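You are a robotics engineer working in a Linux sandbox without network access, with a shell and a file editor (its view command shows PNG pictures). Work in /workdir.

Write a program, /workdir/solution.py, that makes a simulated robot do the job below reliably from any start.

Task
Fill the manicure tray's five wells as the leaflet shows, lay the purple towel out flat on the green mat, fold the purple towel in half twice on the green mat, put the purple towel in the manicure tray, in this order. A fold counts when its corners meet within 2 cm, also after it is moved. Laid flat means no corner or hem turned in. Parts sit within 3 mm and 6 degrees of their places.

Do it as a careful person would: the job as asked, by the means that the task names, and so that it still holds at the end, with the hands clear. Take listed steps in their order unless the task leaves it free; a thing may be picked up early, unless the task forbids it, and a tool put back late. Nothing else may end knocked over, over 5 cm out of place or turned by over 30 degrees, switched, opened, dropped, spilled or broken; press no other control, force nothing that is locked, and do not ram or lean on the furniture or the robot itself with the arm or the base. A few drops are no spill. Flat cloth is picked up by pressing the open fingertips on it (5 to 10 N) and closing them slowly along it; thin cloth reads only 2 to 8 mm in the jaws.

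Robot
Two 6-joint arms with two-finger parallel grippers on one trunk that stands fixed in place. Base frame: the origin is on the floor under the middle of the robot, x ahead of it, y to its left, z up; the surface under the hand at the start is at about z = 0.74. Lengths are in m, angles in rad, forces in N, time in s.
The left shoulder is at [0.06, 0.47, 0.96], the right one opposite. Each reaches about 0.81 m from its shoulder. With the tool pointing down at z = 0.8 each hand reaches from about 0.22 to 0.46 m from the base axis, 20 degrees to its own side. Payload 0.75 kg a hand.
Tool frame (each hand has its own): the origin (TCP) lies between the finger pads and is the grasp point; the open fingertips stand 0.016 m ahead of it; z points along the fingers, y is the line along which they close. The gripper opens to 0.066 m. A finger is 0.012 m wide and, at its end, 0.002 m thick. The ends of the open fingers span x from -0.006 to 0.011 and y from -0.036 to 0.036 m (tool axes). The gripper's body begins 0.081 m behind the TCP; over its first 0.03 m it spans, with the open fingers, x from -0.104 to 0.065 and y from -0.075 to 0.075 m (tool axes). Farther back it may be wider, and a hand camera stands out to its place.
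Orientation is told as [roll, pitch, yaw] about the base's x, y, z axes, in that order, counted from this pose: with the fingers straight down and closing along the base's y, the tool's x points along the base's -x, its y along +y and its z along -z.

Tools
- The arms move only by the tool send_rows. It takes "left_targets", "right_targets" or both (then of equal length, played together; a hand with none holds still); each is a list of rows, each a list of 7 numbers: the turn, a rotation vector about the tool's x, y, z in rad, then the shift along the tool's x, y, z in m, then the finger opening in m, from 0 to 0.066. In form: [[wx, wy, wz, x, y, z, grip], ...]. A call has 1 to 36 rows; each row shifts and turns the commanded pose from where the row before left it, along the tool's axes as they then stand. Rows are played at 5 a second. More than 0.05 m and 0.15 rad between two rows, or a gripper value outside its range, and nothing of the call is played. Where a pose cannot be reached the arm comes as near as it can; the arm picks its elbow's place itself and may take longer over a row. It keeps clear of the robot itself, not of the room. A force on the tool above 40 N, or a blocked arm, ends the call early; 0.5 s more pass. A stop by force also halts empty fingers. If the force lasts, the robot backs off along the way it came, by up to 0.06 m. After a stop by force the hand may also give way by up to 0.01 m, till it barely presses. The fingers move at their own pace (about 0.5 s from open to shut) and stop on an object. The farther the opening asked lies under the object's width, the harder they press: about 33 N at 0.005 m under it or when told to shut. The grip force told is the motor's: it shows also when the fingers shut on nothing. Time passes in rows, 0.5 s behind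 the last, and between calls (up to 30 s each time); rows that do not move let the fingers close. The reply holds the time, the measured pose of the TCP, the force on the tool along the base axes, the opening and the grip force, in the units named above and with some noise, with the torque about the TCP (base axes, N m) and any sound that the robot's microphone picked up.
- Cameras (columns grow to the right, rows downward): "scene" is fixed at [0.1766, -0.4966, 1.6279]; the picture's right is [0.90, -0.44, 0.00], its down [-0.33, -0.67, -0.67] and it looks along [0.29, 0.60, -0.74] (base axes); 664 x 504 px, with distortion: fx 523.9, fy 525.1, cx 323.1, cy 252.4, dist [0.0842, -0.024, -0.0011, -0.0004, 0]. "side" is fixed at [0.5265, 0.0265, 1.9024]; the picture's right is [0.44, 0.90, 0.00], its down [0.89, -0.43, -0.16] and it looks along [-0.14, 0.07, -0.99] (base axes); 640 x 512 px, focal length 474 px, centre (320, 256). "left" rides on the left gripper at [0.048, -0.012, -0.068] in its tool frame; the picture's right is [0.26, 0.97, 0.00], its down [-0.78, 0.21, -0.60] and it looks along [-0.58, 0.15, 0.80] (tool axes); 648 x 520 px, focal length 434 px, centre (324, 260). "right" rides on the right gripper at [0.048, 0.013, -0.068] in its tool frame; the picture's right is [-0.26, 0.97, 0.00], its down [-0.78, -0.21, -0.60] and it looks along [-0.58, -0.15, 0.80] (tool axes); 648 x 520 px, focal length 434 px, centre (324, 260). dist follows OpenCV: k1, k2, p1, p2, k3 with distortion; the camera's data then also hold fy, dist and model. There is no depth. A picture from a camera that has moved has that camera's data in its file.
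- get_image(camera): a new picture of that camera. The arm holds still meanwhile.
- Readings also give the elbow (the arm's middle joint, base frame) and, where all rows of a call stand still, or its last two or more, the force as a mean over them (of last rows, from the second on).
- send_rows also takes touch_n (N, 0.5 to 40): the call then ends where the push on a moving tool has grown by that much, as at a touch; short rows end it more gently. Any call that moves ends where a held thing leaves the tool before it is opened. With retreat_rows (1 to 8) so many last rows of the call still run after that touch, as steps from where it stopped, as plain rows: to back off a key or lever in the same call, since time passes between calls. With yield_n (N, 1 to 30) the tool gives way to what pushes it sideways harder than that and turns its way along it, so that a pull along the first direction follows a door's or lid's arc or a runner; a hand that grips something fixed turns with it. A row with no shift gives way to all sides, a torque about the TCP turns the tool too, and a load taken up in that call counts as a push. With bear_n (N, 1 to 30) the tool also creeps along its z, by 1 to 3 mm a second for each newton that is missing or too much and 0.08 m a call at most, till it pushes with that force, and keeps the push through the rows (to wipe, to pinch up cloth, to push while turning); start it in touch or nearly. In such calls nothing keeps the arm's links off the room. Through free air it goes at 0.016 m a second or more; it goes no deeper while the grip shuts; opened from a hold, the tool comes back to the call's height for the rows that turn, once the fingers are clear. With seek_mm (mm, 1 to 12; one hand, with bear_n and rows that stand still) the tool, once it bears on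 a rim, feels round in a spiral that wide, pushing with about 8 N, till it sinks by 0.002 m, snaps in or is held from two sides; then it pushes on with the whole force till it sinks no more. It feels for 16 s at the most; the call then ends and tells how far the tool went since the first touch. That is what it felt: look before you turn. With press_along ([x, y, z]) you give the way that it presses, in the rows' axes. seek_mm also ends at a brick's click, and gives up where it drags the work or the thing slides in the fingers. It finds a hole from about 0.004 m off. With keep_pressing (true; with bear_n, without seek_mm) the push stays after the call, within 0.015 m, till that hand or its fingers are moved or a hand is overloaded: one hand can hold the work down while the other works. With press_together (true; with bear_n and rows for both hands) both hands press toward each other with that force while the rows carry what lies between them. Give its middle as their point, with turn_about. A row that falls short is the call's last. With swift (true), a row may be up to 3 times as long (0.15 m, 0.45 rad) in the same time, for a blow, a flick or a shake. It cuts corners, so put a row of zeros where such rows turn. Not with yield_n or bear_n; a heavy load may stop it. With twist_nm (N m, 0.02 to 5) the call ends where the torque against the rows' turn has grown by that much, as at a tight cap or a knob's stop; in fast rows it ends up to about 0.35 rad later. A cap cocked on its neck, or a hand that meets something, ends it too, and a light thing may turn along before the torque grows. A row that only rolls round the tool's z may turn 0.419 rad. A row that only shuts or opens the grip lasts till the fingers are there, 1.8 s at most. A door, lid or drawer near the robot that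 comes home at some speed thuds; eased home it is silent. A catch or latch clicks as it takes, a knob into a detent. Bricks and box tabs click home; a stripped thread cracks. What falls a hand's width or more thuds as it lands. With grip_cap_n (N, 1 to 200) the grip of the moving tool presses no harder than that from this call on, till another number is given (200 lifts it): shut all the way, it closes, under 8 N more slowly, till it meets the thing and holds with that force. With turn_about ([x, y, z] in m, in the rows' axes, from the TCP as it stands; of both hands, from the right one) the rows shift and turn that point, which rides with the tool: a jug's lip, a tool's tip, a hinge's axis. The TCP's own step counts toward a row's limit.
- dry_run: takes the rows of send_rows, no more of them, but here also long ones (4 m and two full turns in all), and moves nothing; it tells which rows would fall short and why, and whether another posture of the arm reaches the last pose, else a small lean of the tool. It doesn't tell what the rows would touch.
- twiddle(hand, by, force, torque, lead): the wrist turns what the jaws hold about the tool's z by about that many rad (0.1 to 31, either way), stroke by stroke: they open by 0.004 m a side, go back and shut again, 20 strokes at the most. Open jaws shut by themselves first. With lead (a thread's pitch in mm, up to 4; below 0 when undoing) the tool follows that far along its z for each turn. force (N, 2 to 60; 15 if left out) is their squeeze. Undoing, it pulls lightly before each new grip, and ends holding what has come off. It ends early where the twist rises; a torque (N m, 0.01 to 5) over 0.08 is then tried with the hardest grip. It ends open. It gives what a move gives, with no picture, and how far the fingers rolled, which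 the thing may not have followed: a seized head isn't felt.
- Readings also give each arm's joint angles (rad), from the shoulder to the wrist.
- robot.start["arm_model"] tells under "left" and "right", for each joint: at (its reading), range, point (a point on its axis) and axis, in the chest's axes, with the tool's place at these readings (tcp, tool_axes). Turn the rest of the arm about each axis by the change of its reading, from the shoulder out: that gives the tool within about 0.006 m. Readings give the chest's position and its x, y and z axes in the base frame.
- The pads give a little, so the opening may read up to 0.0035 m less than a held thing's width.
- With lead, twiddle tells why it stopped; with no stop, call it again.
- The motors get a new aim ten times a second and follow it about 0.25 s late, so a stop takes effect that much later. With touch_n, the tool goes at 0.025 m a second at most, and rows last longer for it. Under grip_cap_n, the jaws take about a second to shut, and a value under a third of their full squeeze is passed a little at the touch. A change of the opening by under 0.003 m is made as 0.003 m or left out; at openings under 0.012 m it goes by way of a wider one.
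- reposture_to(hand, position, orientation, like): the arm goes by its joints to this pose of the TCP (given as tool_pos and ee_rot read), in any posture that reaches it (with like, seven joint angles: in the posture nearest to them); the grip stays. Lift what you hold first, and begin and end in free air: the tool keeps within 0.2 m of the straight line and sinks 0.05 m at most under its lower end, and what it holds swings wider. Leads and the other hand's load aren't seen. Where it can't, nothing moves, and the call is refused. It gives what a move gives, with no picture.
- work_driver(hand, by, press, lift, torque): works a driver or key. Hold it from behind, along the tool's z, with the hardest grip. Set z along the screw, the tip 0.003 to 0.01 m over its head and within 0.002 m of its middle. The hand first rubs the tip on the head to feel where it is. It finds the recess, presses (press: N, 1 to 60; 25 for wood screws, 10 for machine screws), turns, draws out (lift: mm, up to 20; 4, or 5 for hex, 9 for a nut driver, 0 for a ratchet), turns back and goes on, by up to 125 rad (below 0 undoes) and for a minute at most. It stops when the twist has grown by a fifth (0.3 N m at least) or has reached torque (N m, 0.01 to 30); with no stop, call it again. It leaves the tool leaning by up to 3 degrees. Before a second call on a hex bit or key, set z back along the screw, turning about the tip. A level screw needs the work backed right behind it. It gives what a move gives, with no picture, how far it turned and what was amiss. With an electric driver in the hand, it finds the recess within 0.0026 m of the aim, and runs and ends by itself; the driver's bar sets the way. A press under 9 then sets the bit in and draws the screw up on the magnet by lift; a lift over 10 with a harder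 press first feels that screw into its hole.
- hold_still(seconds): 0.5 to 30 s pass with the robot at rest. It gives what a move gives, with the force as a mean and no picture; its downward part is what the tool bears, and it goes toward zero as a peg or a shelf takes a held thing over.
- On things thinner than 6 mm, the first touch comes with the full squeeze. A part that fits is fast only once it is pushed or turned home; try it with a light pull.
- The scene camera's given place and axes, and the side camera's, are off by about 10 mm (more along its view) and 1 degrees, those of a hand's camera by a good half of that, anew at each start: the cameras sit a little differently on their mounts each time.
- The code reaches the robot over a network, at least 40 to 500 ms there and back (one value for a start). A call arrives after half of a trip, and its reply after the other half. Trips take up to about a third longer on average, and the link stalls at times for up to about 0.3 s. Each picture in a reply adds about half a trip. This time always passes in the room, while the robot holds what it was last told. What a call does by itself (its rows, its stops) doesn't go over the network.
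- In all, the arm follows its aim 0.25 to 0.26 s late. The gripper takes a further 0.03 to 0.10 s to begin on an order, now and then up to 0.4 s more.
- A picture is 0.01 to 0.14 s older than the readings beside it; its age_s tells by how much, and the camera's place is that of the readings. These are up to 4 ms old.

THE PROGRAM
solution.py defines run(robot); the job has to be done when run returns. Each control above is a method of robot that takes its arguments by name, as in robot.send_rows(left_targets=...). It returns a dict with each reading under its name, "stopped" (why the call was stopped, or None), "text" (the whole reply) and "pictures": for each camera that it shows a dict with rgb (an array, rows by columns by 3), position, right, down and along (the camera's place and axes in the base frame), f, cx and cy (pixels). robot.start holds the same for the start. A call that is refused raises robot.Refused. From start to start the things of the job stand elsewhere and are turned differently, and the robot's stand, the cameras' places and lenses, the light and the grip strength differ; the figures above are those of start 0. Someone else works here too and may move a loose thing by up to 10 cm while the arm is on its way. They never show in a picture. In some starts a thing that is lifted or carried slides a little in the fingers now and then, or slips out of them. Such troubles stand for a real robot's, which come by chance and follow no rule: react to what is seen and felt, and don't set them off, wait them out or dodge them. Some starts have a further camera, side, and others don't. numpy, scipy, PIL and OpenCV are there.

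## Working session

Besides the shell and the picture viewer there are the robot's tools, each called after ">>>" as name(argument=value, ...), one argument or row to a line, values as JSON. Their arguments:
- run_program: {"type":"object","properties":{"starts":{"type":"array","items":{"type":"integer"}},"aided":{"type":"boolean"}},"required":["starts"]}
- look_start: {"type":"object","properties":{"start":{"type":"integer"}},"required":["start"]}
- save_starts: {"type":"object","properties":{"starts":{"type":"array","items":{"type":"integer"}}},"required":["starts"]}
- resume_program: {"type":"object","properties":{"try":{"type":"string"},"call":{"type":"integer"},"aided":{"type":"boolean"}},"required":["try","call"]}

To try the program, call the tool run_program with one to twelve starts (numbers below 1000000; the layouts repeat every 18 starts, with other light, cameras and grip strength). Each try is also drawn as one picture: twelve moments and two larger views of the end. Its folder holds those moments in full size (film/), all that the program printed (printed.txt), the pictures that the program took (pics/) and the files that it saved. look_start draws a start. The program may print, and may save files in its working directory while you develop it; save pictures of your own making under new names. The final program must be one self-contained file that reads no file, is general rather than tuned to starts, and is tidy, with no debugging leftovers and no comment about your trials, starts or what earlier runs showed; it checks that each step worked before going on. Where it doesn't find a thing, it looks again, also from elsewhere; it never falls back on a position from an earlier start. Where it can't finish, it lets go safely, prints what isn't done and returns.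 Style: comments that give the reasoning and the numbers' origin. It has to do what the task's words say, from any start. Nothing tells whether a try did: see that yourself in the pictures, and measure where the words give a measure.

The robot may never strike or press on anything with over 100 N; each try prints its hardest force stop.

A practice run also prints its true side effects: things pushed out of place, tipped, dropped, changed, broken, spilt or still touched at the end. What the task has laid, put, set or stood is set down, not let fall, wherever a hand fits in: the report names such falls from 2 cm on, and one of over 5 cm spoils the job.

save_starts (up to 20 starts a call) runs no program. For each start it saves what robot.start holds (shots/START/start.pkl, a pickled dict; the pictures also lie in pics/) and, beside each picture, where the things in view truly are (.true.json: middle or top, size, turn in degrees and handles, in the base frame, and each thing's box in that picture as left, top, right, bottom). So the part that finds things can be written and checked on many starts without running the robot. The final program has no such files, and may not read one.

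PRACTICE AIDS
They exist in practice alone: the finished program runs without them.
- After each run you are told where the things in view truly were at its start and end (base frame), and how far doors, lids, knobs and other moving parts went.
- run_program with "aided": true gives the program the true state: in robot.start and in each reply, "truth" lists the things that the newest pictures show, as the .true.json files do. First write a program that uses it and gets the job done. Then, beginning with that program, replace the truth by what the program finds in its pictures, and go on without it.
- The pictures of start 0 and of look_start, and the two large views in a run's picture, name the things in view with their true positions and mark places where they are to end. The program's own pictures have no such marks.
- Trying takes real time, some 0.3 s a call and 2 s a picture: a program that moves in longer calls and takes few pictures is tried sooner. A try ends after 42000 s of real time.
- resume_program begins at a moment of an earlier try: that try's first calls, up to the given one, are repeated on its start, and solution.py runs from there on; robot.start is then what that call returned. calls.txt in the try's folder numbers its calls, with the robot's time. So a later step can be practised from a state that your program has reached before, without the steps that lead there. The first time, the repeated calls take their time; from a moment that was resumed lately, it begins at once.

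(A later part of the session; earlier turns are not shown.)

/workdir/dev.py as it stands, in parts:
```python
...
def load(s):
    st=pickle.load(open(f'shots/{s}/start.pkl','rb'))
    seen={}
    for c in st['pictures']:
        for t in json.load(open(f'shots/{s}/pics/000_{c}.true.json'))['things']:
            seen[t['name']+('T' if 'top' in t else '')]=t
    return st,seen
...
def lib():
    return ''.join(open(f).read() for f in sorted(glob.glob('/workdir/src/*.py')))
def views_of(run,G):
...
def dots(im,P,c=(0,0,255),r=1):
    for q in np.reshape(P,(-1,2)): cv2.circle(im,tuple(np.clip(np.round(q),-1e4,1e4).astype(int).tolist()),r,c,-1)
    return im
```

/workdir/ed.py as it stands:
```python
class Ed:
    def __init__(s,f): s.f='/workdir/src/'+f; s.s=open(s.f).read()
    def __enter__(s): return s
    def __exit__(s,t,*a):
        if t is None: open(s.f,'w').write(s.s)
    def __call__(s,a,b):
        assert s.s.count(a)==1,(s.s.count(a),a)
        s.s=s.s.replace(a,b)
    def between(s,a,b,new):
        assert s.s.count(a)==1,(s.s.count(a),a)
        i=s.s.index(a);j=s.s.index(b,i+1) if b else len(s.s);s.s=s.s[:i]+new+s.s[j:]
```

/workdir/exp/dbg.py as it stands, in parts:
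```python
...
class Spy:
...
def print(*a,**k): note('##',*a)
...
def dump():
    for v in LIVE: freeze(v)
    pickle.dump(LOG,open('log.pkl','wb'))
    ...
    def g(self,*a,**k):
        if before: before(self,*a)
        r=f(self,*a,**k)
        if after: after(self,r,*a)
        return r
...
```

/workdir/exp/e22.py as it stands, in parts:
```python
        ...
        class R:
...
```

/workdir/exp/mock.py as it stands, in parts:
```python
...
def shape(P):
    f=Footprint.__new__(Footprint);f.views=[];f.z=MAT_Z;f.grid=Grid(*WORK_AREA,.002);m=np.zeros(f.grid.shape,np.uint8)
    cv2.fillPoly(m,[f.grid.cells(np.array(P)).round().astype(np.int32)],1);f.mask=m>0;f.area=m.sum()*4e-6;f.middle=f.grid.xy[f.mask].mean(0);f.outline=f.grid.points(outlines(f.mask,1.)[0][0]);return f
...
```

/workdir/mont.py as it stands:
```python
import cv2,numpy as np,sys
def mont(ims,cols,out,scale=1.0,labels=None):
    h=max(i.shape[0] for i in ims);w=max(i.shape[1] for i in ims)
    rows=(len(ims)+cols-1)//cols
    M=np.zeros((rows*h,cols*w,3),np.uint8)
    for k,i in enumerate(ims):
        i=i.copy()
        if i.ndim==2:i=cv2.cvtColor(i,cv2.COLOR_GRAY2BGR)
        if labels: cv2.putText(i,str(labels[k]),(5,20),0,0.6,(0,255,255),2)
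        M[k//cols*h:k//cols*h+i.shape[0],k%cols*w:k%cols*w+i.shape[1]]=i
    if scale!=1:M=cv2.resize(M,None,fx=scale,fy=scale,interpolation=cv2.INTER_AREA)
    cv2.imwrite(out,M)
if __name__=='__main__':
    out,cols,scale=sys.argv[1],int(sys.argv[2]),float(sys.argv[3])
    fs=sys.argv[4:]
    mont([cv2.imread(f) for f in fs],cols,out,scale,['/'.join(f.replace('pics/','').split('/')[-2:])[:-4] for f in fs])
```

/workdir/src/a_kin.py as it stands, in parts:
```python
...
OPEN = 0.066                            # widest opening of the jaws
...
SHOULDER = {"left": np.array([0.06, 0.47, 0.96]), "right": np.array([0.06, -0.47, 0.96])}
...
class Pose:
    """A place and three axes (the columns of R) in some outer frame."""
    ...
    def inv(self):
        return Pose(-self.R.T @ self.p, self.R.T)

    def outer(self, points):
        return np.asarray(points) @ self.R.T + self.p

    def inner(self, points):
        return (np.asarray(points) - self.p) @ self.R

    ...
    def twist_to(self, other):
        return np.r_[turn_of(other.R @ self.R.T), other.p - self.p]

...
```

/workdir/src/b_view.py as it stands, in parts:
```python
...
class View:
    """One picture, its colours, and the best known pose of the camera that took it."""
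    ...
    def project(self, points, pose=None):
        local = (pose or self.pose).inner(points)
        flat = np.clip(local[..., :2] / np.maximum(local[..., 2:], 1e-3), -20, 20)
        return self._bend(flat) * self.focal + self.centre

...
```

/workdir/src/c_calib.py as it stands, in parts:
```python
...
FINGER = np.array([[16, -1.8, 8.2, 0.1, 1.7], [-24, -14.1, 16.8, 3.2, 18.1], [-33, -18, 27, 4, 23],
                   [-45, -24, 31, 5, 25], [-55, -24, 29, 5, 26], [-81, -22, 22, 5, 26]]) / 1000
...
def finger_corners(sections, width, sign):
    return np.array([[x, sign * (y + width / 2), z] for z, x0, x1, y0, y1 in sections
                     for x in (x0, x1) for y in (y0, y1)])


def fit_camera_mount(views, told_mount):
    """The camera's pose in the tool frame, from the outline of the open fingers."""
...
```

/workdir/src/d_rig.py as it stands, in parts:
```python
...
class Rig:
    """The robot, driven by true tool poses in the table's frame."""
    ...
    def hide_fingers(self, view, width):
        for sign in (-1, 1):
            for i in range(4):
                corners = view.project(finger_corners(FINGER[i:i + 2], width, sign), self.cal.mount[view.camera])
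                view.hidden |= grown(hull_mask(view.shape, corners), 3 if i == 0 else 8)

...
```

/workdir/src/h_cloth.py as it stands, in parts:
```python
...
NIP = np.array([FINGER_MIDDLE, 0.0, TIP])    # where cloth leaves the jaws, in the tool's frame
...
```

```bash
cd /workdir && cat > exp/mt.py <<'E'
from dev import *
exec(lib())
D={}
for r in sorted(glob.glob('runs/*/log.pkl')):
    name=r.split('/')[1];s=int(name.split('start')[1])
    if int(name[:3])<40 or (s,'left') in D: continue
    try: V=views_of(name,globals())
    except Exception: continue
    if len(V)<30 or V.log[0]['n']!=0 or V.log[1]['n']!=0: continue
    for k in SHOULDER:
        I=[i for i in range(30) if V.log[i]['cam']==k and V.log[i]['n']>0][:9]
        e0=[e for e in V.log if e['cam']==k][0];v0=V[V.log.index(e0) if 0 else [i for i in range(30) if V.log[i]['cam']==k][0]]
        told=Pose(*e0['tools'][k][:2]).inv()@v0.told
        D[s,k]=dict(run=name,I=I,told=(told.p,told.R),E=[{a:V.log[i][a] for a in('cam','pic','gains','hidden')} for i in I])
pickle.dump(D,open('mounts.pkl','wb'));print(len(D),sorted({s for s,k in D}))
E
python3 - < exp/mt.py; cat src/b_view.py | sed -n 1,215p
```

```text
64 [37, 43, 44, 45, 46, 47, 48, 49, 50, 51, 52, 53, 54, 55, 56, 57, 58, 59, 66, 67, 68, 69, 70, 71, 72, 73, 74, 76, 78, 79, 81, 85]


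# ======================================================================================
# Pictures
# ======================================================================================

# Hue (middle, half width; degrees) and saturation range of each paint after white balance,
# measured in pictures of the things.
PAINTS = {
    "green": (152, 32, 0.19, 0.60),
    "purple": (268, 24, 0.18, 0.80),
    "wood": (35, 14, 0.27, 0.69),
    "orange": (36, 12, 0.62, 1.00),
    "mint": (135, 45, 0.045, 0.16),
    "blue": (209, 14, 0.36, 1.00),
    "red": (355, 11, 0.52, 1.00),
    "pink": (338, 16, 0.19, 0.52),
}


def sample(image, pixels):
    """Bilinear values of an image at [..., (column, row)]."""
    pixels = np.asarray(pixels, float)
    where = [pixels[..., 1].ravel(), pixels[..., 0].ravel()]
    planes = [image] if image.ndim == 2 else np.moveaxis(image, 2, 0)
    values = [ndimage.map_coordinates(plane, where, output=float, order=1, mode="nearest") for plane in planes]
    return np.stack(values, -1).reshape(pixels.shape[:-1] + image.shape[2:])


def disc(radius):
    return cv2.getStructuringElement(cv2.MORPH_ELLIPSE, (2 * radius + 1, 2 * radius + 1))


def grown(mask, radius):
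    return cv2.dilate(mask.astype(np.uint8), disc(radius)) > 0


def shrunk(mask, radius):
    return cv2.erode(mask.astype(np.uint8), disc(radius)) > 0


def blobs(mask, least=1):
    """The connected patches of a mask, largest first."""
    _, labels, stats, _ = cv2.connectedComponentsWithStats(mask.astype(np.uint8))
    areas = stats[1:, cv2.CC_STAT_AREA]
    return [labels == i + 1 for i in np.argsort(-areas)[:16] if areas[i] >= least]


def outlines(mask, smooth=2.0):
    """Each outer contour of a mask as smoothed points with their outward normals."""
    found = []
    for contour in cv2.findContours(mask.astype(np.uint8), cv2.RETR_EXTERNAL, cv2.CHAIN_APPROX_NONE)[0]:
        if len(contour) >= 12:
            points = ndimage.gaussian_filter1d(contour[:, 0].astype(float), smooth, axis=0, mode="wrap")
            found.append((points, left_of(unit(np.roll(points, -1, 0) - np.roll(points, 1, 0)))))
    return found


def white_gains(rgb, guess):
    """Channel gains that make the grey table and walls neutral; `guess` if too little of them shows."""
    pixels = rgb[::4, ::4].reshape(-1, 3).astype(np.float32) + 0.5
    shares = pixels / pixels.mean(1, keepdims=True)
    # A lamp tints along the red-blue axis only, which rules out the mat and the towel.
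    usable = (pixels.min(1) > 70) & (pixels.max(1) < 250) & (np.abs(shares[:, 1] - 1) < 0.06)
    gains = np.array([0.95, 0.99, 1.07], np.float32)
    for spread in (0.22, 0.12):
        grey = usable & (np.ptp(shares * gains, axis=1) < spread)
        if grey.mean() < 0.06:
            return gains if guess is None else guess
        gains = 1 / np.median(shares[grey], axis=0)
    return gains


class View:
    """One picture, its colours, and the best known pose of the camera that took it."""

    def __init__(self, camera, picture, gains=None):
        self.camera = camera
        axes = np.array([picture["right"], picture["down"], picture["along"]], float).T
        self.told = Pose(picture["position"], Rotation.from_matrix(axes).as_matrix())
        self.pose = self.told
        self.f = float(picture["f"])
        self.focal = np.array([self.f, picture.get("fy", self.f)])
        self.centre = np.array([picture["cx"], picture["cy"]]) - 0.5   # indices count pixel middles
        self.dist = np.array(picture.get("dist", np.zeros(5)), float)
        raw = np.asarray(picture["rgb"], np.uint8)
        self.shape = raw.shape[:2]
        self.gains = white_gains(raw, gains)
        self.rgb = cv2.GaussianBlur(raw.astype(np.float32), (0, 0), 0.7) * (self.gains / 255).astype(np.float32)
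        self.hidden = np.zeros(self.shape, bool)   # where the robot itself is in the way
        self.joints = None                         # of the arm that carries the camera
        self.tray = None                           # its frame; it hides the feet of parts in the wells
        self.paints = {}                           # the masks worked out so far
        self.marks = {}                            # rays along the landmarks' outlines

    @property
    def sat(self):
        return cv2.cvtColor(self.rgb, cv2.COLOR_RGB2HSV)[..., 1]

    @property
    def value(self):
        return cv2.cvtColor(self.rgb, cv2.COLOR_RGB2HSV)[..., 2]

    def paint(self, name):
        if name not in self.paints:
            middle, spread, low, high = PAINTS[name]
            hue, sat, value = cv2.split(cv2.cvtColor(self.rgb, cv2.COLOR_RGB2HSV))
            # The hue of nearly black pixels is noise, hence the bound on the chroma.
            self.paints[name] = ((np.abs(np.abs(hue - middle) - 180) > 180 - spread) & (sat > low) & (sat <= high)
                                 & (sat * value > min(0.045, 0.4 * low)))
            if high < 0.2:   # strong light bleaches a pale paint
                self.paints[name] |= self.rgb[..., 1] > 0.98 * self.gains[1]
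        return self.paints[name]

    def pixel_size(self, point):
        return norm(point - self.pose.p) / self.f

    def _bend(self, xy):
        k1, k2, p1, p2, k3 = self.dist
        x, y = xy[..., 0], xy[..., 1]
        r2 = np.minimum(x * x + y * y, 2.0)
        gain = 1 + r2 * (k1 + r2 * (k2 + r2 * k3))
        return np.stack([x * gain + 2 * p1 * x * y + p2 * (r2 + 2 * x * x),
                         y * gain + p1 * (r2 + 2 * y * y) + 2 * p2 * x * y], axis=-1)

    def project(self, points, pose=None):
        local = (pose or self.pose).inner(points)
        flat = np.clip(local[..., :2] / np.maximum(local[..., 2:], 1e-3), -20, 20)
        return self._bend(flat) * self.focal + self.centre

    def rays(self, pixels):
        """Unit rays through pixels, in the camera's own axes."""
        bent = (np.asarray(pixels, float) - self.centre) / self.focal
        flat = bent
        for _ in range(6 if self.dist.any() else 0):
            flat = flat + bent - self._bend(flat)
        return unit(at_height(flat, 1.0))

    def on_level(self, pixels, z):
        rays = self.rays(pixels) @ self.pose.R.T
        return self.pose.p + rays * (z - self.pose.p[2]) / np.minimum(rays[..., 2:], -1e-3)

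    def shows(self, pixels, border=3):
        """Which pixels lie inside the picture and clear of the robot."""
        pixels = np.asarray(pixels, float)
        inside = np.all((pixels >= border) & (pixels <= np.array(self.shape[::-1]) - 1 - border), axis=-1)
        return inside & (sample(self.hidden.view(np.uint8), pixels) == 0)

    def edge_points(self, mask, beyond, most=160):
        """Sub-pixel points of a mask's outline, where the mask `beyond` lies just outside it."""
        found = outlines(mask)
        if not found:
            return np.zeros((0, 2))
        points, normals = (np.vstack(part) for part in zip(*found))
        keep = self.shows(points - 3 * normals) & self.shows(points + 4 * normals)
        for reach in (4, 6):
            keep &= sample(beyond.view(np.uint8), points + reach * normals) > 0.5
        every = int(keep.sum()) // most + 1
        points, normals = points[keep][::every], normals[keep][::every]
        # The edge lies where the tint is half way from inside to outside. Brightness is left
        # out, since contact shadows darken the ground right beside an edge.
        steps = np.arange(-3.0, 4.01, 0.5)
        colours = sample(self.rgb, points[:, None] + steps[:, None] * normals[:, None])
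        tints = colours / (colours.sum(-1, keepdims=True) + 0.02)
        across = (tints[:, 0] - tints[:, -1])[:, None]
        inside = np.clip(((tints - tints[:, -1:]) * across).sum(-1) / ((across ** 2).sum(-1) + 1e-9), 0, 1)
        return points + normals * (steps[0] - 0.25 + 0.5 * inside.sum(1))[:, None]


def box_gap(rays, eye, low, high):
    """Angle by which each ray from `eye` passes outside the outline of a box (all in its axes)."""
    bounds = np.array([low, high]) - eye
    seen = np.array([bounds[0] > 0, bounds[1] < 0])
    planes = []
    for a, b in ((0, 1), (1, 2), (2, 0)):
        for i in (0, 1):
            for j in (0, 1):
                if seen[i, a] != seen[j, b]:   # an outline edge joins a seen and an unseen face
                    plane = np.zeros(3)
                    plane[a], plane[b] = bounds[j, b], -bounds[i, a]
                    planes.append(plane if plane @ (bounds[0] + bounds[1]) < 0 else -plane)
    if not planes:
        return np.full(len(rays), -1.0)
    return (rays @ unit(planes).T).max(axis=1)


def hull_gap(points, corners):
    """Signed distance of plane points from the convex hull of `corners`; negative inside."""
    ring = corners[cv2.convexHull(corners.astype(np.float32), returnPoints=False)[:, 0]]
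    normals = -left_of(unit(np.roll(ring, -1, 0) - ring))
    return (points @ normals.T - (ring * normals).sum(1)).max(axis=-1)


def hull_mask(shape, corners):
    mask = np.zeros(shape, np.uint8)
    cv2.fillConvexPoly(mask, cv2.convexHull(np.round(corners * 8).astype(np.int32)), 1, shift=3)
    return mask > 0


def robust_fit(gaps, guess, spread, scales):
    """Gauss-Newton fit that holds each unknown near its guess and ignores outliers.

    `gaps` maps the unknowns to errors in pixels, `spread` is how far each unknown may be off,
    and `scales` gives, round by round, the error beyond which a point stops counting.
    """
    guess, spread = np.asarray(guess, float), np.asarray(spread, float)
    off = np.zeros(len(guess))
    for scale in scales:
        x = guess + off * spread
        errors = gaps(x)
        slopes = np.array([(gaps(x + step) - errors) / 1e-3 for step in np.diag(spread * 1e-3)])
        weighted = slopes / (1 + (errors / scale) ** 2) ** 2
        off -= np.linalg.solve(weighted @ slopes.T + np.eye(len(x)), weighted @ errors + off)
    x = guess + off * spread
    return x, gaps(x)
```

```bash
cd /workdir && cat > exp/mt2.py <<'E'
from dev import *
exec(lib())
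np.set_printoptions(precision=1,suppress=True,linewidth=200)
D=pickle.load(open('mounts.pkl','rb'))
_rf=robust_fit;R={}
def robust_fit(g,*a):
    x,e=_rf(g,*a);R.update(e=e,pts=[c.cell_contents for c in g.__closure__ if isinstance(c.cell_contents,np.ndarray) and c.cell_contents.shape[-1]==2][0]);return x,e
ims=[];lab=[];out=[]
for (s,k),d in D.items():
    vs=[]
    for e in d['E']:
        p=dict(e['pic']);p['rgb']=cv2.imdecode(p['rgb'],1);v=View(k,p,e['gains']);v.hidden=np.unpackbits(e['hidden'])[:v.shape[0]*v.shape[1]].reshape(v.shape)>0;vs.append(v)
        v.hidden[:]=False
    told=Pose(*d['told'])
    class G: cal=type('C',(),dict(mount={k:told}))
    for v in vs: Rig.hide_fingers(G,v,OPEN)
    m=fit_camera_mount(vs,told);n=len(R['e']);inl=np.mean(np.abs(R['e'])<1) if n else 0
    for v in vs: v.hidden[:]=False
    m2=fit_camera_mount(vs,told);n2=len(R['e']);inl2=np.mean(np.abs(R['e'])<1)
    print(s,k[0],n,'%.2f'%inl,'|',n2,'%.2f'%inl2,told.twist_to(m2)*1000,'nip diff',(m.outer(m2.inner(NIP))-NIP)*1000)
    if inl2<.8 or s in(71,73):
        im=(np.mean([v.rgb for v in vs],0)[...,::-1]*255).clip(0,255).astype(np.uint8).copy();dots(im,R['pts']);dots(im,[vs[0].project(finger_corners(FINGER[:2],OPEN,g),m2) for g in(-1,1)],(0,255,255),3);ims.append(im);lab.append(f'{s}{k}')
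mont(ims[:12],4,'v/m.png',.6,lab)
E
python3 - < exp/mt2.py
```

```text
37 l 160 1.00 | 376 0.96 [ 5.9  7.1  3.6  4.5 -1.1  2.5] nip diff [-0.  -0.1  0.5]
37 r 23 1.00 | 375 0.96 [ -1.1 -10.3  -3.7   1.   -1.9   7. ] nip diff [ 0.3  0.9 -6.6]
43 l 214 1.00 | 440 0.88 [ 1.5  2.4  8.8  8.9 -2.4 -9.8] nip diff [-0.  -0.1  0.1]
43 r 86 1.00 | 399 0.93 [-5.2 -4.7  6.8  2.7 -2.3  1.3] nip diff [ 0.3 -0.   0.1]
44 l 195 1.00 | 421 0.90 [10.1  3.4  3.5  7.6 -1.2 -6. ] nip diff [-0.  -0.1  0.2]
44 r 280 1.00 | 500 0.82 [ 2.5 -2.2 -1.7  0.3 -4.1 -7.4] nip diff [-0.  -0.   0.1]
45 l 194 1.00 | 495 0.82 [-2.5 -9.8 -2.6 -5.4  2.6  1.4] nip diff [-0.   0.   0.3]
45 r 161 1.00 | 443 0.86 [  7.4 -14.7   6.4  -5.3   0.4   7.1] nip diff [ 0.  -0.1  0.2]
46 l 193 1.00 | 473 0.85 [-5.5 -5.9 -3.4 -4.4  3.5  2.1] nip diff [-0.1  0.1  0.3]
46 r 185 1.00 | 409 0.92 [-5.8  2.6  1.6  5.5 -0.7 -3.3] nip diff [-0.  0. -0.]
47 l 206 1.00 | 449 0.86 [ 2.  -6.8  2.2 -0.2 -2.5  0.6] nip diff [-0.  -0.   0.2]
47 r 219 1.00 | 527 0.80 [-5.6 -3.7 -4.3 -4.8  0.1 -6.2] nip diff [-0.1  0.1  0.2]
48 l 171 1.00 | 475 0.84 [ 1.5 -0.7 -2.6 -2.6  0.3  0. ] nip diff [-0.1  0.   0.2]
48 r 220 1.00 | 432 0.90 [  0.5   0.1  -5.   12.9  -0.8 -14.7] nip diff [-0.  0. -0.]
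49 l 205 1.00 | 460 0.88 [  9.   -7.1  -4.6 -10.2  -3.2   4.8] nip diff [-0.1 -0.   0.2]
49 r 0 0.00 | 407 0.92 [ -5.2 -10.3   2.2   0.8  -0.7   3.3] nip diff [ 0.   0.3 -2.9]
50 l 121 1.00 | 402 0.92 [ 6.8  5.3  2.6  2.8 -1.7  1.6] nip diff [-0.3 -0.2  0.8]
50 r 284 1.00 | 465 0.85 [-9.9 -4.9  7.9 -1.3  1.3 -1.5] nip diff [-0.  -0.   0.1]
51 l 251 1.00 | 399 0.89 [ 1.  -1.7 -0.7 -6.3  7.8  9.3] nip diff [-0.   0.1  0.1]
51 r 219 1.00 | 443 0.88 [-3.7 -0.9 -7.2  3.9  0.2 -5.5] nip diff [-0.   0.1  0.1]
52 l 9 1.00 | 412 0.91 [  5.7 -10.5  -3.8  -0.2   1.9   4.9] nip diff [ 1.5 -1.  -4.6]
52 r 126 1.00 | 421 0.89 [-4.3 -4.3 -8.3  4.1  2.8 -1.6] nip diff [-0.6  0.4  1.6]
53 l 207 1.00 | 441 0.87 [  9.6 -12.   -5.6  -1.6  -3.2   3.3] nip diff [ 0.1  0.  -0.2]
53 r 271 1.00 | 469 0.85 [-0.  -4.9 -3.7  1.9  0.4 -6. ] nip diff [ 0.  0. -0.]
54 l 181 1.00 | 490 0.83 [ 1.7 -5.6  5.  -8.6  3.6  4.6] nip diff [-0.1 -0.   0.3]
54 r 138 1.00 | 426 0.89 [-15.4   0.1  -1.3   9.9   8.7 -10.4] nip diff [-1.7  0.4  3.6]
55 l 75 1.00 | 373 0.97 [ 1.   1.1 -7.1 -0.7  5.5  8.8] nip diff [ 5.  -3.8 -7.1]
55 r 92 1.00 | 431 0.89 [ 2.   1.4 -6.8  2.1 -1.3 -1.7] nip diff [ 0.1  0.4 -0.7]
56 l 168 1.00 | 353 1.00 [ 11.5  -2.5 -10.8   9.    0.2   1.6] nip diff [0.1 0.1 0.1]
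56 r 291 1.00 | 435 0.87 [-3.5  0.1 -0.3 -6.4  3.7  6.6] nip diff [-0.   0.   0.2]
57 l 258 1.00 | 441 0.88 [-0.2 -4.3  2.3 -3.7  5.9  4.8] nip diff [-0.   0.1  0.1]
57 r 321 1.00 | 504 0.82 [ -8.5 -10.4 -14.   -3.7   3.4  -4.9] nip diff [-0.   0.   0.2]
58 l 212 1.00 | 454 0.86 [22.  -6.  -4.3  1.6 -5.5 -3.5] nip diff [ 0.2  0.  -0.4]
58 r 171 1.00 | 472 0.83 [-5.4  6.1 -1.1 -3.7 -0.5 -0.3] nip diff [-0.1  0.   0.2]
59 l 83 1.00 | 367 0.99 [0.7 5.8 2.9 6.4 3.8 1.6] nip diff [-0.3  0.1  0.3]
59 r 0 0.00 | 383 0.95 [-8.9  0.5  5.5 -1.4  0.1  7.1] nip diff [ 1.3 -0.5 -7.3]
66 l 146 1.00 | 356 1.00 [  6.2  -5.    6.2 -10.   -3.4  16.8] nip diff [-0.1 -0.   0.3]
66 r 289 1.00 | 418 0.89 [-2.2 -8.9 -9.1 -6.4  3.8  8.8] nip diff [-0.   0.   0.2]
67 l 191 1.00 | 482 0.83 [ 3.6 -3.1 -5.  -4.5  2.7  1. ] nip diff [-0.1  0.   0.3]
67 r 282 1.00 | 497 0.83 [ 6.6 -6.9 -3.9 -0.7 -5.  -6.6] nip diff [-0.  -0.1  0.2]
68 l 195 1.00 | 501 0.82 [  5.4 -11.   -8.7  -4.1   0.5  -1.2] nip diff [-0.   0.   0.2]
68 r 160 0.93 | 431 0.88 [-4.  -9.9 -5.4 -4.7 -2.1  6.5] nip diff [ 2.4  0.9 -7.3]
69 l 321 1.00 | 507 0.81 [ 6.3  2.6  8.7 -0.3 -1.9 -7.7] nip diff [-0.  -0.   0.2]
69 r 294 1.00 | 500 0.83 [-13.8  -6.7   2.6  -0.   -0.   -8.4] nip diff [-0.1  0.   0.3]
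70 l 190 1.00 | 486 0.82 [-1.  -1.  -1.4 -6.   3.5  2.9] nip diff [-0.1  0.   0.3]
70 r 174 1.00 | 423 0.88 [ 0.2 -5.2 13.6 -3.3 -5.6  3.9] nip diff [-0.  -0.1  0.2]
71 l 144 0.87 | 380 0.89 [-4.7 -5.2  0.6 -9.5  5.1 16.4] nip diff [  5.6  -1.1 -17.7]
71 r 198 1.00 | 515 0.81 [ 4.2 -8.9 -4.2 -8.  -0.6 -1. ] nip diff [-0.  -0.   0.1]
72 l 295 1.00 | 473 0.84 [12.7 -2.5 -8.5 -0.4 -1.8 -2.6] nip diff [ 0.7  0.4 -1.9]
72 r 126 1.00 | 430 0.88 [-5.   3.8 -0.7  2.6  1.6 -2. ] nip diff [-0.6  0.3  1.3]
73 l 0 0.00 | 347 1.00 [ 5.7 -1.  -3.5  0.8  0.6 10.7] nip diff [ -0.8  -0.4 -10.7]
73 r 65 1.00 | 369 0.95 [ 0.4  0.7 14.  -4.7 -1.3 12.7] nip diff [  3.7   1.6 -12.9]
74 l 219 1.00 | 474 0.85 [ 9.2 -0.  -7.4  1.5  0.1 -6.2] nip diff [-0.  -0.   0.1]
74 r 121 1.00 | 382 0.95 [-5.9  8.8 -3.   5.1  4.7 -0.3] nip diff [-0.6  0.2  1.4]
76 l 131 1.00 | 436 0.88 [ 3.3 -4.5  6.4  2.1 -3.5 -0.7] nip diff [-0.7 -0.3  1.8]
76 r 87 1.00 | 389 0.95 [-4.1 -0.7  4.   4.  -3.8  0.6] nip diff [-0.1 -0.2  0.5]
78 l 177 1.00 | 448 0.88 [ 8.8 -8.8 -6.8  0.7  3.5 -1.2] nip diff [-0.1  0.1  0.3]
78 r 172 1.00 | 401 0.93 [-3.6 -1.7 -3.   4.1 -0.1 -0.1] nip diff [-0.   0.1  0.1]
79 l 189 1.00 | 495 0.82 [-1.1 -8.8  1.8 -3.8 -0.5 -1.1] nip diff [-0.  -0.   0.2]
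79 r 202 1.00 | 444 0.86 [-5.4 -0.7  2.1 -0.4  2.6  0.1] nip diff [ 0.  -0.  -0.1]
81 l 208 1.00 | 478 0.84 [18.8 -8.6 -8.8 -1.6 -0.6 -2.4] nip diff [-0.1 -0.1  0.2]
81 r 157 1.00 | 496 0.81 [ -7.5  -5.2  -7.7   6.5   4.2 -13.1] nip diff [0.1 0.1 0. ]
85 l 184 1.00 | 456 0.87 [  1.3 -18.3  -2.2   0.4   3.7  -0.3] nip diff [0.  0.  0.1]
85 r 183 1.00 | 464 0.86 [-3.  -0.8  9.1  0.4 -4.8 -4. ] nip diff [-0.1 -0.1  0.2]
```

```bash
cd /workdir && python3 - <<'E'
from ed import Ed
with Ed('f_bench.py') as r:
    r("""            self.cal.mount[side] = fit_camera_mount(own, self.cal.told_mount[side])
            for view in own:
                view.hidden[:] = False
                self.rig.hide_fingers(view, OPEN)
""","""            for view in own:   # so far the fingers were masked where they are told to be
                view.hidden[:] = False
            self.cal.mount[side] = fit_camera_mount(own, self.cal.told_mount[side])
            for view in own:
                self.rig.hide_fingers(view, OPEN)
""")
E
grep -v 'CKPT\|reg ' runs/100_start70/notes.txt | sed -n '/footprint/,$p' | head -70 | cut -c1-230
```

```text
[300 471s v114] footprint 0.0286 642,-407:77 522,-198:78 584,-182:100 594,-404:105 508,-256:108 685,-284:126 681,-229:135 | 543,-188,3 554,-319,2 666,-390,3 610,-231,38 open 0.26 top 77
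[300 471s v114] flat? False [ 469.9 -239.9] [ 658.9 -391.1] [ 676.1 -211. ] [ 514.6 -228.6] [41.2  1.5  9.2  9. ]
[307 485s v114]    down r w51.2 nip[ 595 -196   -1] miss[-4  0 -7] 
[308 489s v114]    shut r w7.8 nip[ 603 -207    0] miss[  0 -11  -8] 
[309 491s v114]    up r w6.0 nip[ 599 -221   34] miss[ 3  3 14] 
[317 502s v118] hang right L 0.422 nip [435.4 -26.2 532.5] 435,-1,343 466,-51,105 473,-28,182 449,-23,516 open 0.13 top 556
[322 514s v120] footprint 0.0653 174,-749:50 469,41:106 396,31:112 346,-245:123 437,-313:124 329,-240:126 304,-256:138 | 381,-156,68 460,26,6 483,-32,6 448,-175,222 open 0.22 top 266
[328 524s v120]    down l w37.7 nip[468  26   8] miss[ -4   7 -16] 
[329 528s v120]    shut l w5.7 nip[463  17   8] miss[-11   1 -16] 
[330 530s v120]    up l w3.9 nip[451  24  32] miss[ 0 -5 15] 
[332 533s v120]    open r w22.6 nip[ 433 -296   48] miss[-3  0 -5] 
[342 549s v124] hang left L 0.465 nip [436.1  28.9 535.5] 446,72,189 465,62,530 436,-49,319 447,39,86 open 0.12 top 551
[347 561s v126] footprint 0.0636 310,402:24 541,305:27 422,-44:95 493,-4:140 | 450,120,11 463,231,234 362,285,54 485,-9,8 open 0.34 top 264
[353 572s v126]    down r w38.2 nip[430 -30   6] miss[ -4  -4 -13] 
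[354 575s v126]    shut r w4.4 nip[437 -12   6] miss[ -6  -3 -14] 
[355 577s v126]    up r w4.4 nip[429 -21  32] miss[ 1  4 15] 
[357 583s v126]    stretched l w3.9 nip[255 252 288] miss[0 2 0] r w4.4 nip[ 254 -170  289] miss[ 1 -4  0] 
[358 589s v126]    draped l w3.9 nip[565 250  28] miss[ 4  4 -5] r w4.4 nip[ 566 -170   30] miss[ 3 -4 -7] 
[359 590s v126]    open l w21.8 nip[568 255  28] miss[ 1 -1 -5] r w22.4 nip[ 570 -173   30] miss[ 0 -1 -7] 
[364 599s v128] footprint 0.0716 647,-171:82 384,137:97 574,-195:98 611,247:103 488,-81:109 645,174:148 650,95:151 | 483,-80,11 615,252,6 383,140,6 576,-199,3 open 0.59 top 39
[367 604s v130] footprint 0.0682 635,-173:99 576,-195:99 385,137:99 611,247:101 488,-81:109 641,162:144 | 483,-80,11 615,252,6 383,140,6 576,-199,3 open 0.59 top 39
[367 604s v130] free_hem ({'left': array([395. , 132. , 758.2]), 'right': array([ 579.7, -184.9,  756.2])}, (np.float64(0.35994835483364795), 0.0))
[374 615s v130]    down l w37.4 nip[396 132   4] miss[ 0  3 -9] r w37.7 nip[ 584 -183    2] miss[ -5  -2 -12] 
[375 618s v130]    shut l w2.6 nip[413 123   4] miss[ 2  7 -9] r w2.1 nip[ 593 -174    0] miss[-10   8 -10] 
[376 621s v130] !! send_rows stopped in row 6 (right hand): the held thing left the tool; the commanded pose is now the measured one {'stopped in row 6 (right hand)': 'the held thing left the tool; the commanded pose is now the me
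[376 621s v130] ## the move was stopped: stopped in row 6 (right hand): the held thing left the tool; the com
[377 622s v130]    open r w17.9 nip[ 581 -171   28] miss[0 0 0] 
[384 638s v130]    open l w20.3 nip[473  27  60] miss[ -3   3 -17] 
[391 650s v132] footprint 0.0304 344,4:102 521,-71:107 446,153:110 523,143:124 372,47:135 553,38:152 | 415,-2,6 445,-56,11 387,38,30 342,3,6 open 0.26 top 59
[391 650s v132] flat? False [331.    9.9] [524.1 -76.5] [549.3  14.9] [442.7 158.1] [14.1  5.6  1.3  5.4]
[398 665s v132]    down r w51.0 nip[516 -56   4] miss[ -1  -3 -10] 
[399 669s v132]    shut r w5.2 nip[512 -39   5] miss[-10   2 -11] 
[400 671s v132]    up r w4.9 nip[500 -40  36] miss[ 2  3 14] 
[408 681s v136] hang right L 0.353 nip [432.9 -27.4 534.7] 439,-51,196 421,-32,216 374,-41,403 418,-67,363 open 0.11 top 549
[413 694s v138] footprint 0.0697 240,-622:27 560,-115:98 436,23:108 314,-109:130 429,-319:139 | 436,30,11 407,15,13 389,-196,77 444,-181,35 open 0.25 top 216
[419 704s v138]    down l w36.9 nip[438   7   6] miss[ -4   5 -14] 
[420 708s v138]    shut l w3.6 nip[438  -9   7] miss[ -7   2 -15] 
[421 710s v138]    up l w3.6 nip[430  -1  34] miss[ 0 -5 13] 
[423 713s v138]    open r w22.6 nip[ 432 -245   48] miss[-2 -2 -5] 
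[433 728s v142] hang left L 0.348 nip [433.8  26.3 537.8] 436,26,534 409,38,539 418,89,252 476,44,269 open 0.12 top 539
[438 741s v144] footprint 0.0478 282,452:19 394,-61:92 326,111:124 401,327:145 463,238:145 455,-8:147 328,42:152 | 429,157,194 411,170,211 364,83,7 452,70,6 open 0.23 top 211
[445 752s v144]    down r w39.3 nip[398 -46   7] miss[ -2  -4 -13] 
[446 756s v144]    shut r w4.7 nip[404 -30   7] miss[ -5  -1 -13] 
[447 758s v144]    up r w4.4 nip[397 -35  34] miss[ 1  3 13] 
[449 761s v144]    open l w21.3 nip[431 242  49] miss[-1  1 -6] 
[459 776s v148] hang right L 0.342 nip [431.6 -24.1 532.2] 463,28,200 421,23,224 374,-10,393 399,-97,356 open 0.13 top 545
[464 788s v150] footprint 0.0624 336,-465:67 459,-318:81 466,83:98 406,59:102 410,-445:113 324,-287:142 524,2:142 | 466,88,6 408,65,8 381,-210,71 407,-180,5 open 0.26 top 207
[470 800s v150]    down l w38.0 nip[469  66   5] miss[ -3   6 -13] 
[471 803s v150]    shut l w3.9 nip[472  51   5] miss[ -5   2 -12] 
[472 805s v150]    up l w3.6 nip[464  57  34] miss[ 2 -3 13] 
[474 808s v150]    open r w22.1 nip[ 431 -238   48] miss[-1 -1 -5] 
[484 824s v154] hang left L 0.481 nip [434.4  27.9 536.9] 436,28,535 477,-49,173 449,36,43 446,20,260 open 0.11 top 543
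[489 836s v156] footprint 0.0411 334,347:64 416,-62:83 457,301:130 465,-24:133 | 431,217,266 468,53,6 429,-60,6 468,128,35 open 0.23 top 276
[496 848s v156]    down r w37.2 nip[421 -46   6] miss[ -3  -5 -12] 
[497 852s v156]    shut r w4.4 nip[428 -28   6] miss[ -7  -5 -13] 
[498 853s v156]    up r w4.4 nip[418 -37  32] miss[ 3  3 15] 
[500 859s v156]    stretched l w2.9 nip[257 261 291] miss[-2  1 -3] r w4.2 nip[ 252 -181  284] miss[2 0 5] 
[501 865s v156]    draped l w2.9 nip[568 262  30] miss[ 1  0 -7] r w4.2 nip[ 567 -181   27] miss[ 3 -1 -4] 
[502 866s v156]    open l w20.8 nip[569 262  29] miss[ 0  0 -6] r w22.1 nip[ 568 -181   27] miss[ 2  0 -4] 
[507 874s v158] footprint 0.0673 583,271:48 362,-32:94 379,76:95 578,-217:101 609,-179:133 | 571,274,16 359,-32,6 583,-221,3 375,77,9 open 0.58 top 32
[510 879s v160] footprint 0.0647 575,255:57 362,-32:92 577,-218:94 379,76:95 605,-175:136 | 571,274,16 359,-32,6 583,-221,3 375,77,9 open 0.58 top 32
[510 879s v160] free_hem ({'left': array([390.3,  72.4, 758.2]), 'right': array([ 594.8, -175.2,  756.3])}, (np.float64(0.31471025425120513), 0.0))
[517 889s v160]    down l w37.2 nip[393  71   4] miss[ -2   4 -10] r w38.0 nip[ 600 -174    0] miss[ -5   0 -11] 
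[518 893s v160]    shut l w3.6 nip[407  67   4] miss[  2   7 -10] r w4.2 nip[ 590 -175    0] miss[-14   3 -11] 
[519 895s v160]    up l w3.6 nip[405  78  36] miss[ 4 -3 11] r w2.6 nip[ 572 -174   32] miss[ 4  2 13] 
[521 901s v160]    stretched l w3.6 nip[251 212 336] miss[ 3  4 -2] r w2.6 nip[251 -93 329] miss[ 4 -5  5] 
[522 902s v160] !! send_rows None {'right hand out of reach, approached as far as the arm can': 'row 4 (row 4: joint 6 at its end (1 is at the shoulder); short by 0.02 m and 0.035 rad)'}
[522 902s v160]    draped l w3.6 nip[251 213 272] miss[0 0 0] r w2.6 nip[252 -93 278] miss[0 0 0] 
[523 904s v160]    open l w21.6 nip[250 212 272] miss[1 1 0] r w20.5 nip[252 -93 278] miss[0 0 0] 
[532 918s v162] sweep
```

```bash
cd /workdir && cat src/a_kin.py; sed -n '519,523p' runs/100_start70/calls.txt | cut -c1-300; cat runs/*/notes.txt | grep 'out of reach, app' | sed 's/^[^{]*//' | cut -c1-170 | tail -20
```

```text
import collections
import contextlib
import itertools

import cv2
import numpy as np
from scipy import ndimage
from scipy.spatial import cKDTree
from scipy.spatial.distance import cdist, pdist
from scipy.spatial.transform import Rotation

# ======================================================================================
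# Geometry and kinematics
# ======================================================================================

TABLE_Z = 0.74                          # from the robot's data sheet
MAT_Z = TABLE_Z + 0.003                 # the mat is 3 mm thick
OPEN = 0.066                            # widest opening of the jaws
TIP = 0.016                             # the fingertips stand this far ahead of the TCP
UP = np.array([0.0, 0.0, 1.0])
DOWN_POSE = np.diag([-1.0, 1.0, -1.0])  # tool axes when ee_rot reads zero

# Link lengths and joint ranges, taken from robot.start["arm_model"].
SHOULDER = {"left": np.array([0.06, 0.47, 0.96]), "right": np.array([0.06, -0.47, 0.96])}
MIRROR = {"left": -1.0, "right": 1.0}   # the left arm counts its three roll joints backwards
UPPER_ARM = np.array([0.0596, 0.0, 0.3])
FOREARM = 0.3
HAND = 0.1997
# The elbow (straight at 0.2) and the wrist (straight at 0) are kept bent, off their singularities,
# and the forearm is not rolled over.
JOINT_LOW = np.array([-3.0, -1.78, 0.30, -1.8, 0.22, -3.0])
JOINT_HIGH = np.array([3.0, 1.205, 3.05, 1.8, 2.17, 3.0])
RESERVE = np.array([0, 0, 0, 0.6, 0.06, 0.1])   # planned poses leave this much more for corrections


def unit(v):
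    v = np.asarray(v, float)
    return v / np.maximum(np.linalg.norm(v, axis=-1, keepdims=True), 1e-12)


def norm(v):
    return np.linalg.norm(v, axis=-1)


def wrap(angle, period=2 * np.pi):
    return (angle + period / 2) % period - period / 2


def heading(v):
    return np.arctan2(v[1], v[0])


def towards(angle):
    return np.array([np.cos(angle), np.sin(angle)])


def left_of(v):
    v = np.asarray(v, float)
    return np.stack([-v[..., 1], v[..., 0]], axis=-1)


def at_height(xy, z):
    xy = np.asarray(xy, float)[..., :2]
    return np.concatenate([xy, np.broadcast_to(np.asarray(z, float)[..., None], xy.shape[:-1] + (1,))], axis=-1)


def turn(rotvec):
    return cv2.Rodrigues(np.asarray(rotvec, float))[0]


def turn_of(matrix):
    return Rotation.from_matrix(matrix).as_rotvec()


def turn_z(angle):
    return turn(UP * angle)


class Pose:
    """A place and three axes (the columns of R) in some outer frame."""

    def __init__(self, p, R):
        self.p, self.R = np.array(p, float), np.array(R, float)

    def __matmul__(self, other):
        return Pose(self.p + self.R @ other.p, self.R @ other.R)

    def inv(self):
        return Pose(-self.R.T @ self.p, self.R.T)

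    def outer(self, points):
        return np.asarray(points) @ self.R.T + self.p

    def inner(self, points):
        return (np.asarray(points) - self.p) @ self.R

    def shifted(self, shift):
        return Pose(self.p + shift, self.R)

    def nudged(self, twist):
        """Turned by twist[:3] about its own origin and shifted by twist[3:], both in outer axes."""
        return Pose(self.p + twist[3:], turn(twist[:3]) @ self.R)

    def twist_to(self, other):
        return np.r_[turn_of(other.R @ self.R.T), other.p - self.p]

    def ahead(self, distance):
        return self.shifted(self.R[:, 2] * distance)

    def blend(self, other, share):
        return Pose(self.p + share * (other.p - self.p), self.R @ turn(share * turn_of(self.R.T @ other.R)))


def tool_axes(yaw, lean=0.0, lean_to=0.0):
    """Fingers down, camera facing `yaw`, then the fingertips swung by `lean` towards `lean_to`."""
    return turn(lean * np.array([np.sin(lean_to), -np.cos(lean_to), 0.0])) @ turn_z(yaw) @ DOWN_POSE


def joint_frames(side, q):
    """A point on each joint's axis, the axes, and the tool's pose, for six joint angles."""
    m = MIRROR[side]
    chain = (((0, 0, 0), (0, 0, m)), ((0, 0, 0), (0, 1, 0)), (UPPER_ARM, (0, 1, 0)),
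             ((0, 0, FOREARM), (0, 0, m)), ((0, 0, 0), (0, 1, 0)), ((0, 0, 0), (0, 0, m)))
    p, R, points, axes = SHOULDER[side], np.eye(3), [], []
    for (link, axis), angle in zip(chain, q):
        p = p + R @ link
        points.append(p)
        axes.append(R @ axis)
        R = R @ turn(np.multiply(axis, angle))
    return np.array(points), np.array(axes), Pose(p + R[:, 2] * HAND, R)


def joints_for(side, pose):
    """Elbow-up joint angles for a tool pose; beyond the arm's length, those of the straight arm."""
    w = pose.p - HAND * pose.R[:, 2] - SHOULDER[side]
    upper, crank = norm(UPPER_ARM), np.arctan2(UPPER_ARM[0], UPPER_ARM[2])
    cos_bend = np.clip((w @ w - upper ** 2 - FOREARM ** 2) / (2 * upper * FOREARM), -1, 1)
    bend, swing = np.arccos(cos_bend), heading(w)
    lift = (np.arctan2(norm(w[:2]), w[2]) - crank
            - np.arctan2(FOREARM * np.sin(bend), upper + FOREARM * cos_bend))
    R = (turn_z(swing) @ turn([0, lift + bend + crank, 0])).T @ pose.R
    m = MIRROR[side]
    return np.array([m * swing, lift, bend + crank, m * np.arctan2(R[1, 2], R[0, 2]),
                     np.arccos(np.clip(R[2, 2], -1, 1)), m * np.arctan2(R[2, 1], -R[2, 0])])


def outward(side, point):
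    """The level direction in which the arm stretches to get to a point."""
    return at_height(unit(np.asarray(point)[:2] - SHOULDER[side][:2]), 0.0)


def reachable(side, pose, spare=0.012, reserve=0.0):
    """Whether the arm gets there with `spare` metres of stretch left for corrections."""
    q = joints_for(side, pose.shifted(outward(side, pose.p) * spare))
    return bool(np.all(q > JOINT_LOW - reserve) and np.all(q < JOINT_HIGH + reserve))


def attainable(side, pose):
    """Whether a pose may be commanded. A straighter arm than this reads false forces, and its elbow may snap through."""
    return reachable(side, pose, 0.004, RESERVE)


def drawn_in(side, pose, spare=0.004):
    """The pose, shifted level towards the shoulder if the arm would else have less than `spare` of its stretch left."""
    wrist = pose.p - HAND * pose.R[:, 2] - SHOULDER[side]
    reach = np.sqrt(max(0.04, (norm(UPPER_ARM) + FOREARM - spare) ** 2 - wrist[2] ** 2))
    return pose.shifted(at_height(unit(wrist[:2]), 0.0) * min(0.0, reach - norm(wrist[:2])))


def within_reach(side, pose):
    """The pose itself, or else one that is drawn in and turned towards an easy lean as little as need be."""
    if attainable(side, pose):
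        return pose
    way = outward(side, pose.p)
    swing = np.cross(pose.R[:, 2], unit(0.7 * way - UP))
    for amount in np.linspace(0.1, 3.0, 60) ** 2:
        for back, share in ((0.05, 0.0), (0.0, 1.0), (0.035, 0.7)):
            nearer = pose.nudged(np.r_[swing * min(share * amount, 1.2), -way * back * amount])
            if attainable(side, nearer):
                return nearer
    return joint_frames(side, np.clip(joints_for(side, pose), JOINT_LOW, JOINT_HIGH))[2]
519 894.6 s send_rows
520 898.5 s send_rows
521 901.0 s send_rows
522 902.5 s send_rows
523 904.1 s send_rows
{'left hand out of reach, approached as far as the arm can': 'row 1 (row 1: the arm would meet the other arm; short by 0.026 m and 0.0 rad)'}
{'left hand out of reach, approached as far as the arm can': 'row 1 (row 1: the arm would meet the other arm; short by 0.032 m and 0.0 rad)'}
{'right hand out of reach, approached as far as the arm can': 'row 1 (row 1: the arm would meet the other arm; short by 0.035 m and 0.0 rad)'}
{'left hand out of reach, approached as far as the arm can': 'row 1 (row 1: the arm would meet the other arm; short by 0.026 m and 0.0 rad)'}
{'right hand out of reach, approached as far as the arm can': 'row 1 (row 1: the arm would meet the other arm; short by 0.026 m and 0.0 rad)'}
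{'left hand out of reach, approached as far as the arm can': 'row 26 (row 26: joint 6 at its end (1 is at the shoulder); short by 0.004 m and 0.017 rad)'}
{'left hand out of reach, approached as far as the arm can': 'row 3 (row 3: the arm is stretched; short by 0.011 m and 0.07 rad)'}
{'left hand out of reach, approached as far as the arm can': 'row 8 (row 8: joint 2 at its end (1 is at the shoulder); short by 0.014 m and 0.017 rad)'}
{'right hand out of reach, approached as far as the arm can': 'row 2 (row 2: joint 6 at its end (1 is at the shoulder); short by 0.004 m and 0.052 rad)'}
{'left hand out of reach, approached as far as the arm can': 'row 7 (row 7: the arm is stretched; short by 0.014 m and 0.052 rad)'}
{'left hand out of reach, approached as far as the arm can': 'row 1 (row 1: the arm is stretched; short by 0.005 m and 0.052 rad)'}
{'left hand out of reach, approached as far as the arm can': 'row 3 (row 3: the arm is stretched; short by 0.01 m and 0.035 rad)'}
{'left hand out of reach, approached as far as the arm can': 'row 4 (row 4: the arm is stretched; short by 0.021 m and 0.087 rad)'}
{'right hand out of reach, approached as far as the arm can': 'row 3 (row 3: the arm is stretched; short by 0.011 m and 0.035 rad)'}
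{'right hand out of reach, approached as far as the arm can': 'row 1 (row 1: joint 3 at its end (1 is at the shoulder); short by 0.013 m and 0.052 rad)'}
{'right hand out of reach, approached as far as the arm can': 'row 1 (row 1: joint 3 at its end (1 is at the shoulder); short by 0.022 m and 0.087 rad)'}
{'right hand out of reach, approached as far as the arm can': 'row 4 (row 4: joint 3 at its end (1 is at the shoulder); short by 0.015 m and 0.14 rad)'}
{'left hand out of reach, approached as far as the arm can': 'row 3 (row 3: joint 2 at its end (1 is at the shoulder); short by 0.004 m and 0.0 rad)'}
{'left hand out of reach, approached as far as the arm can': 'row 4 (row 4: joint 2 at its end (1 is at the shoulder); short by 0.005 m and 0.0 rad)'}
{'right hand out of reach, approached as far as the arm can': 'row 4 (row 4: joint 6 at its end (1 is at the shoulder); short by 0.02 m and 0.035 rad)'}
```

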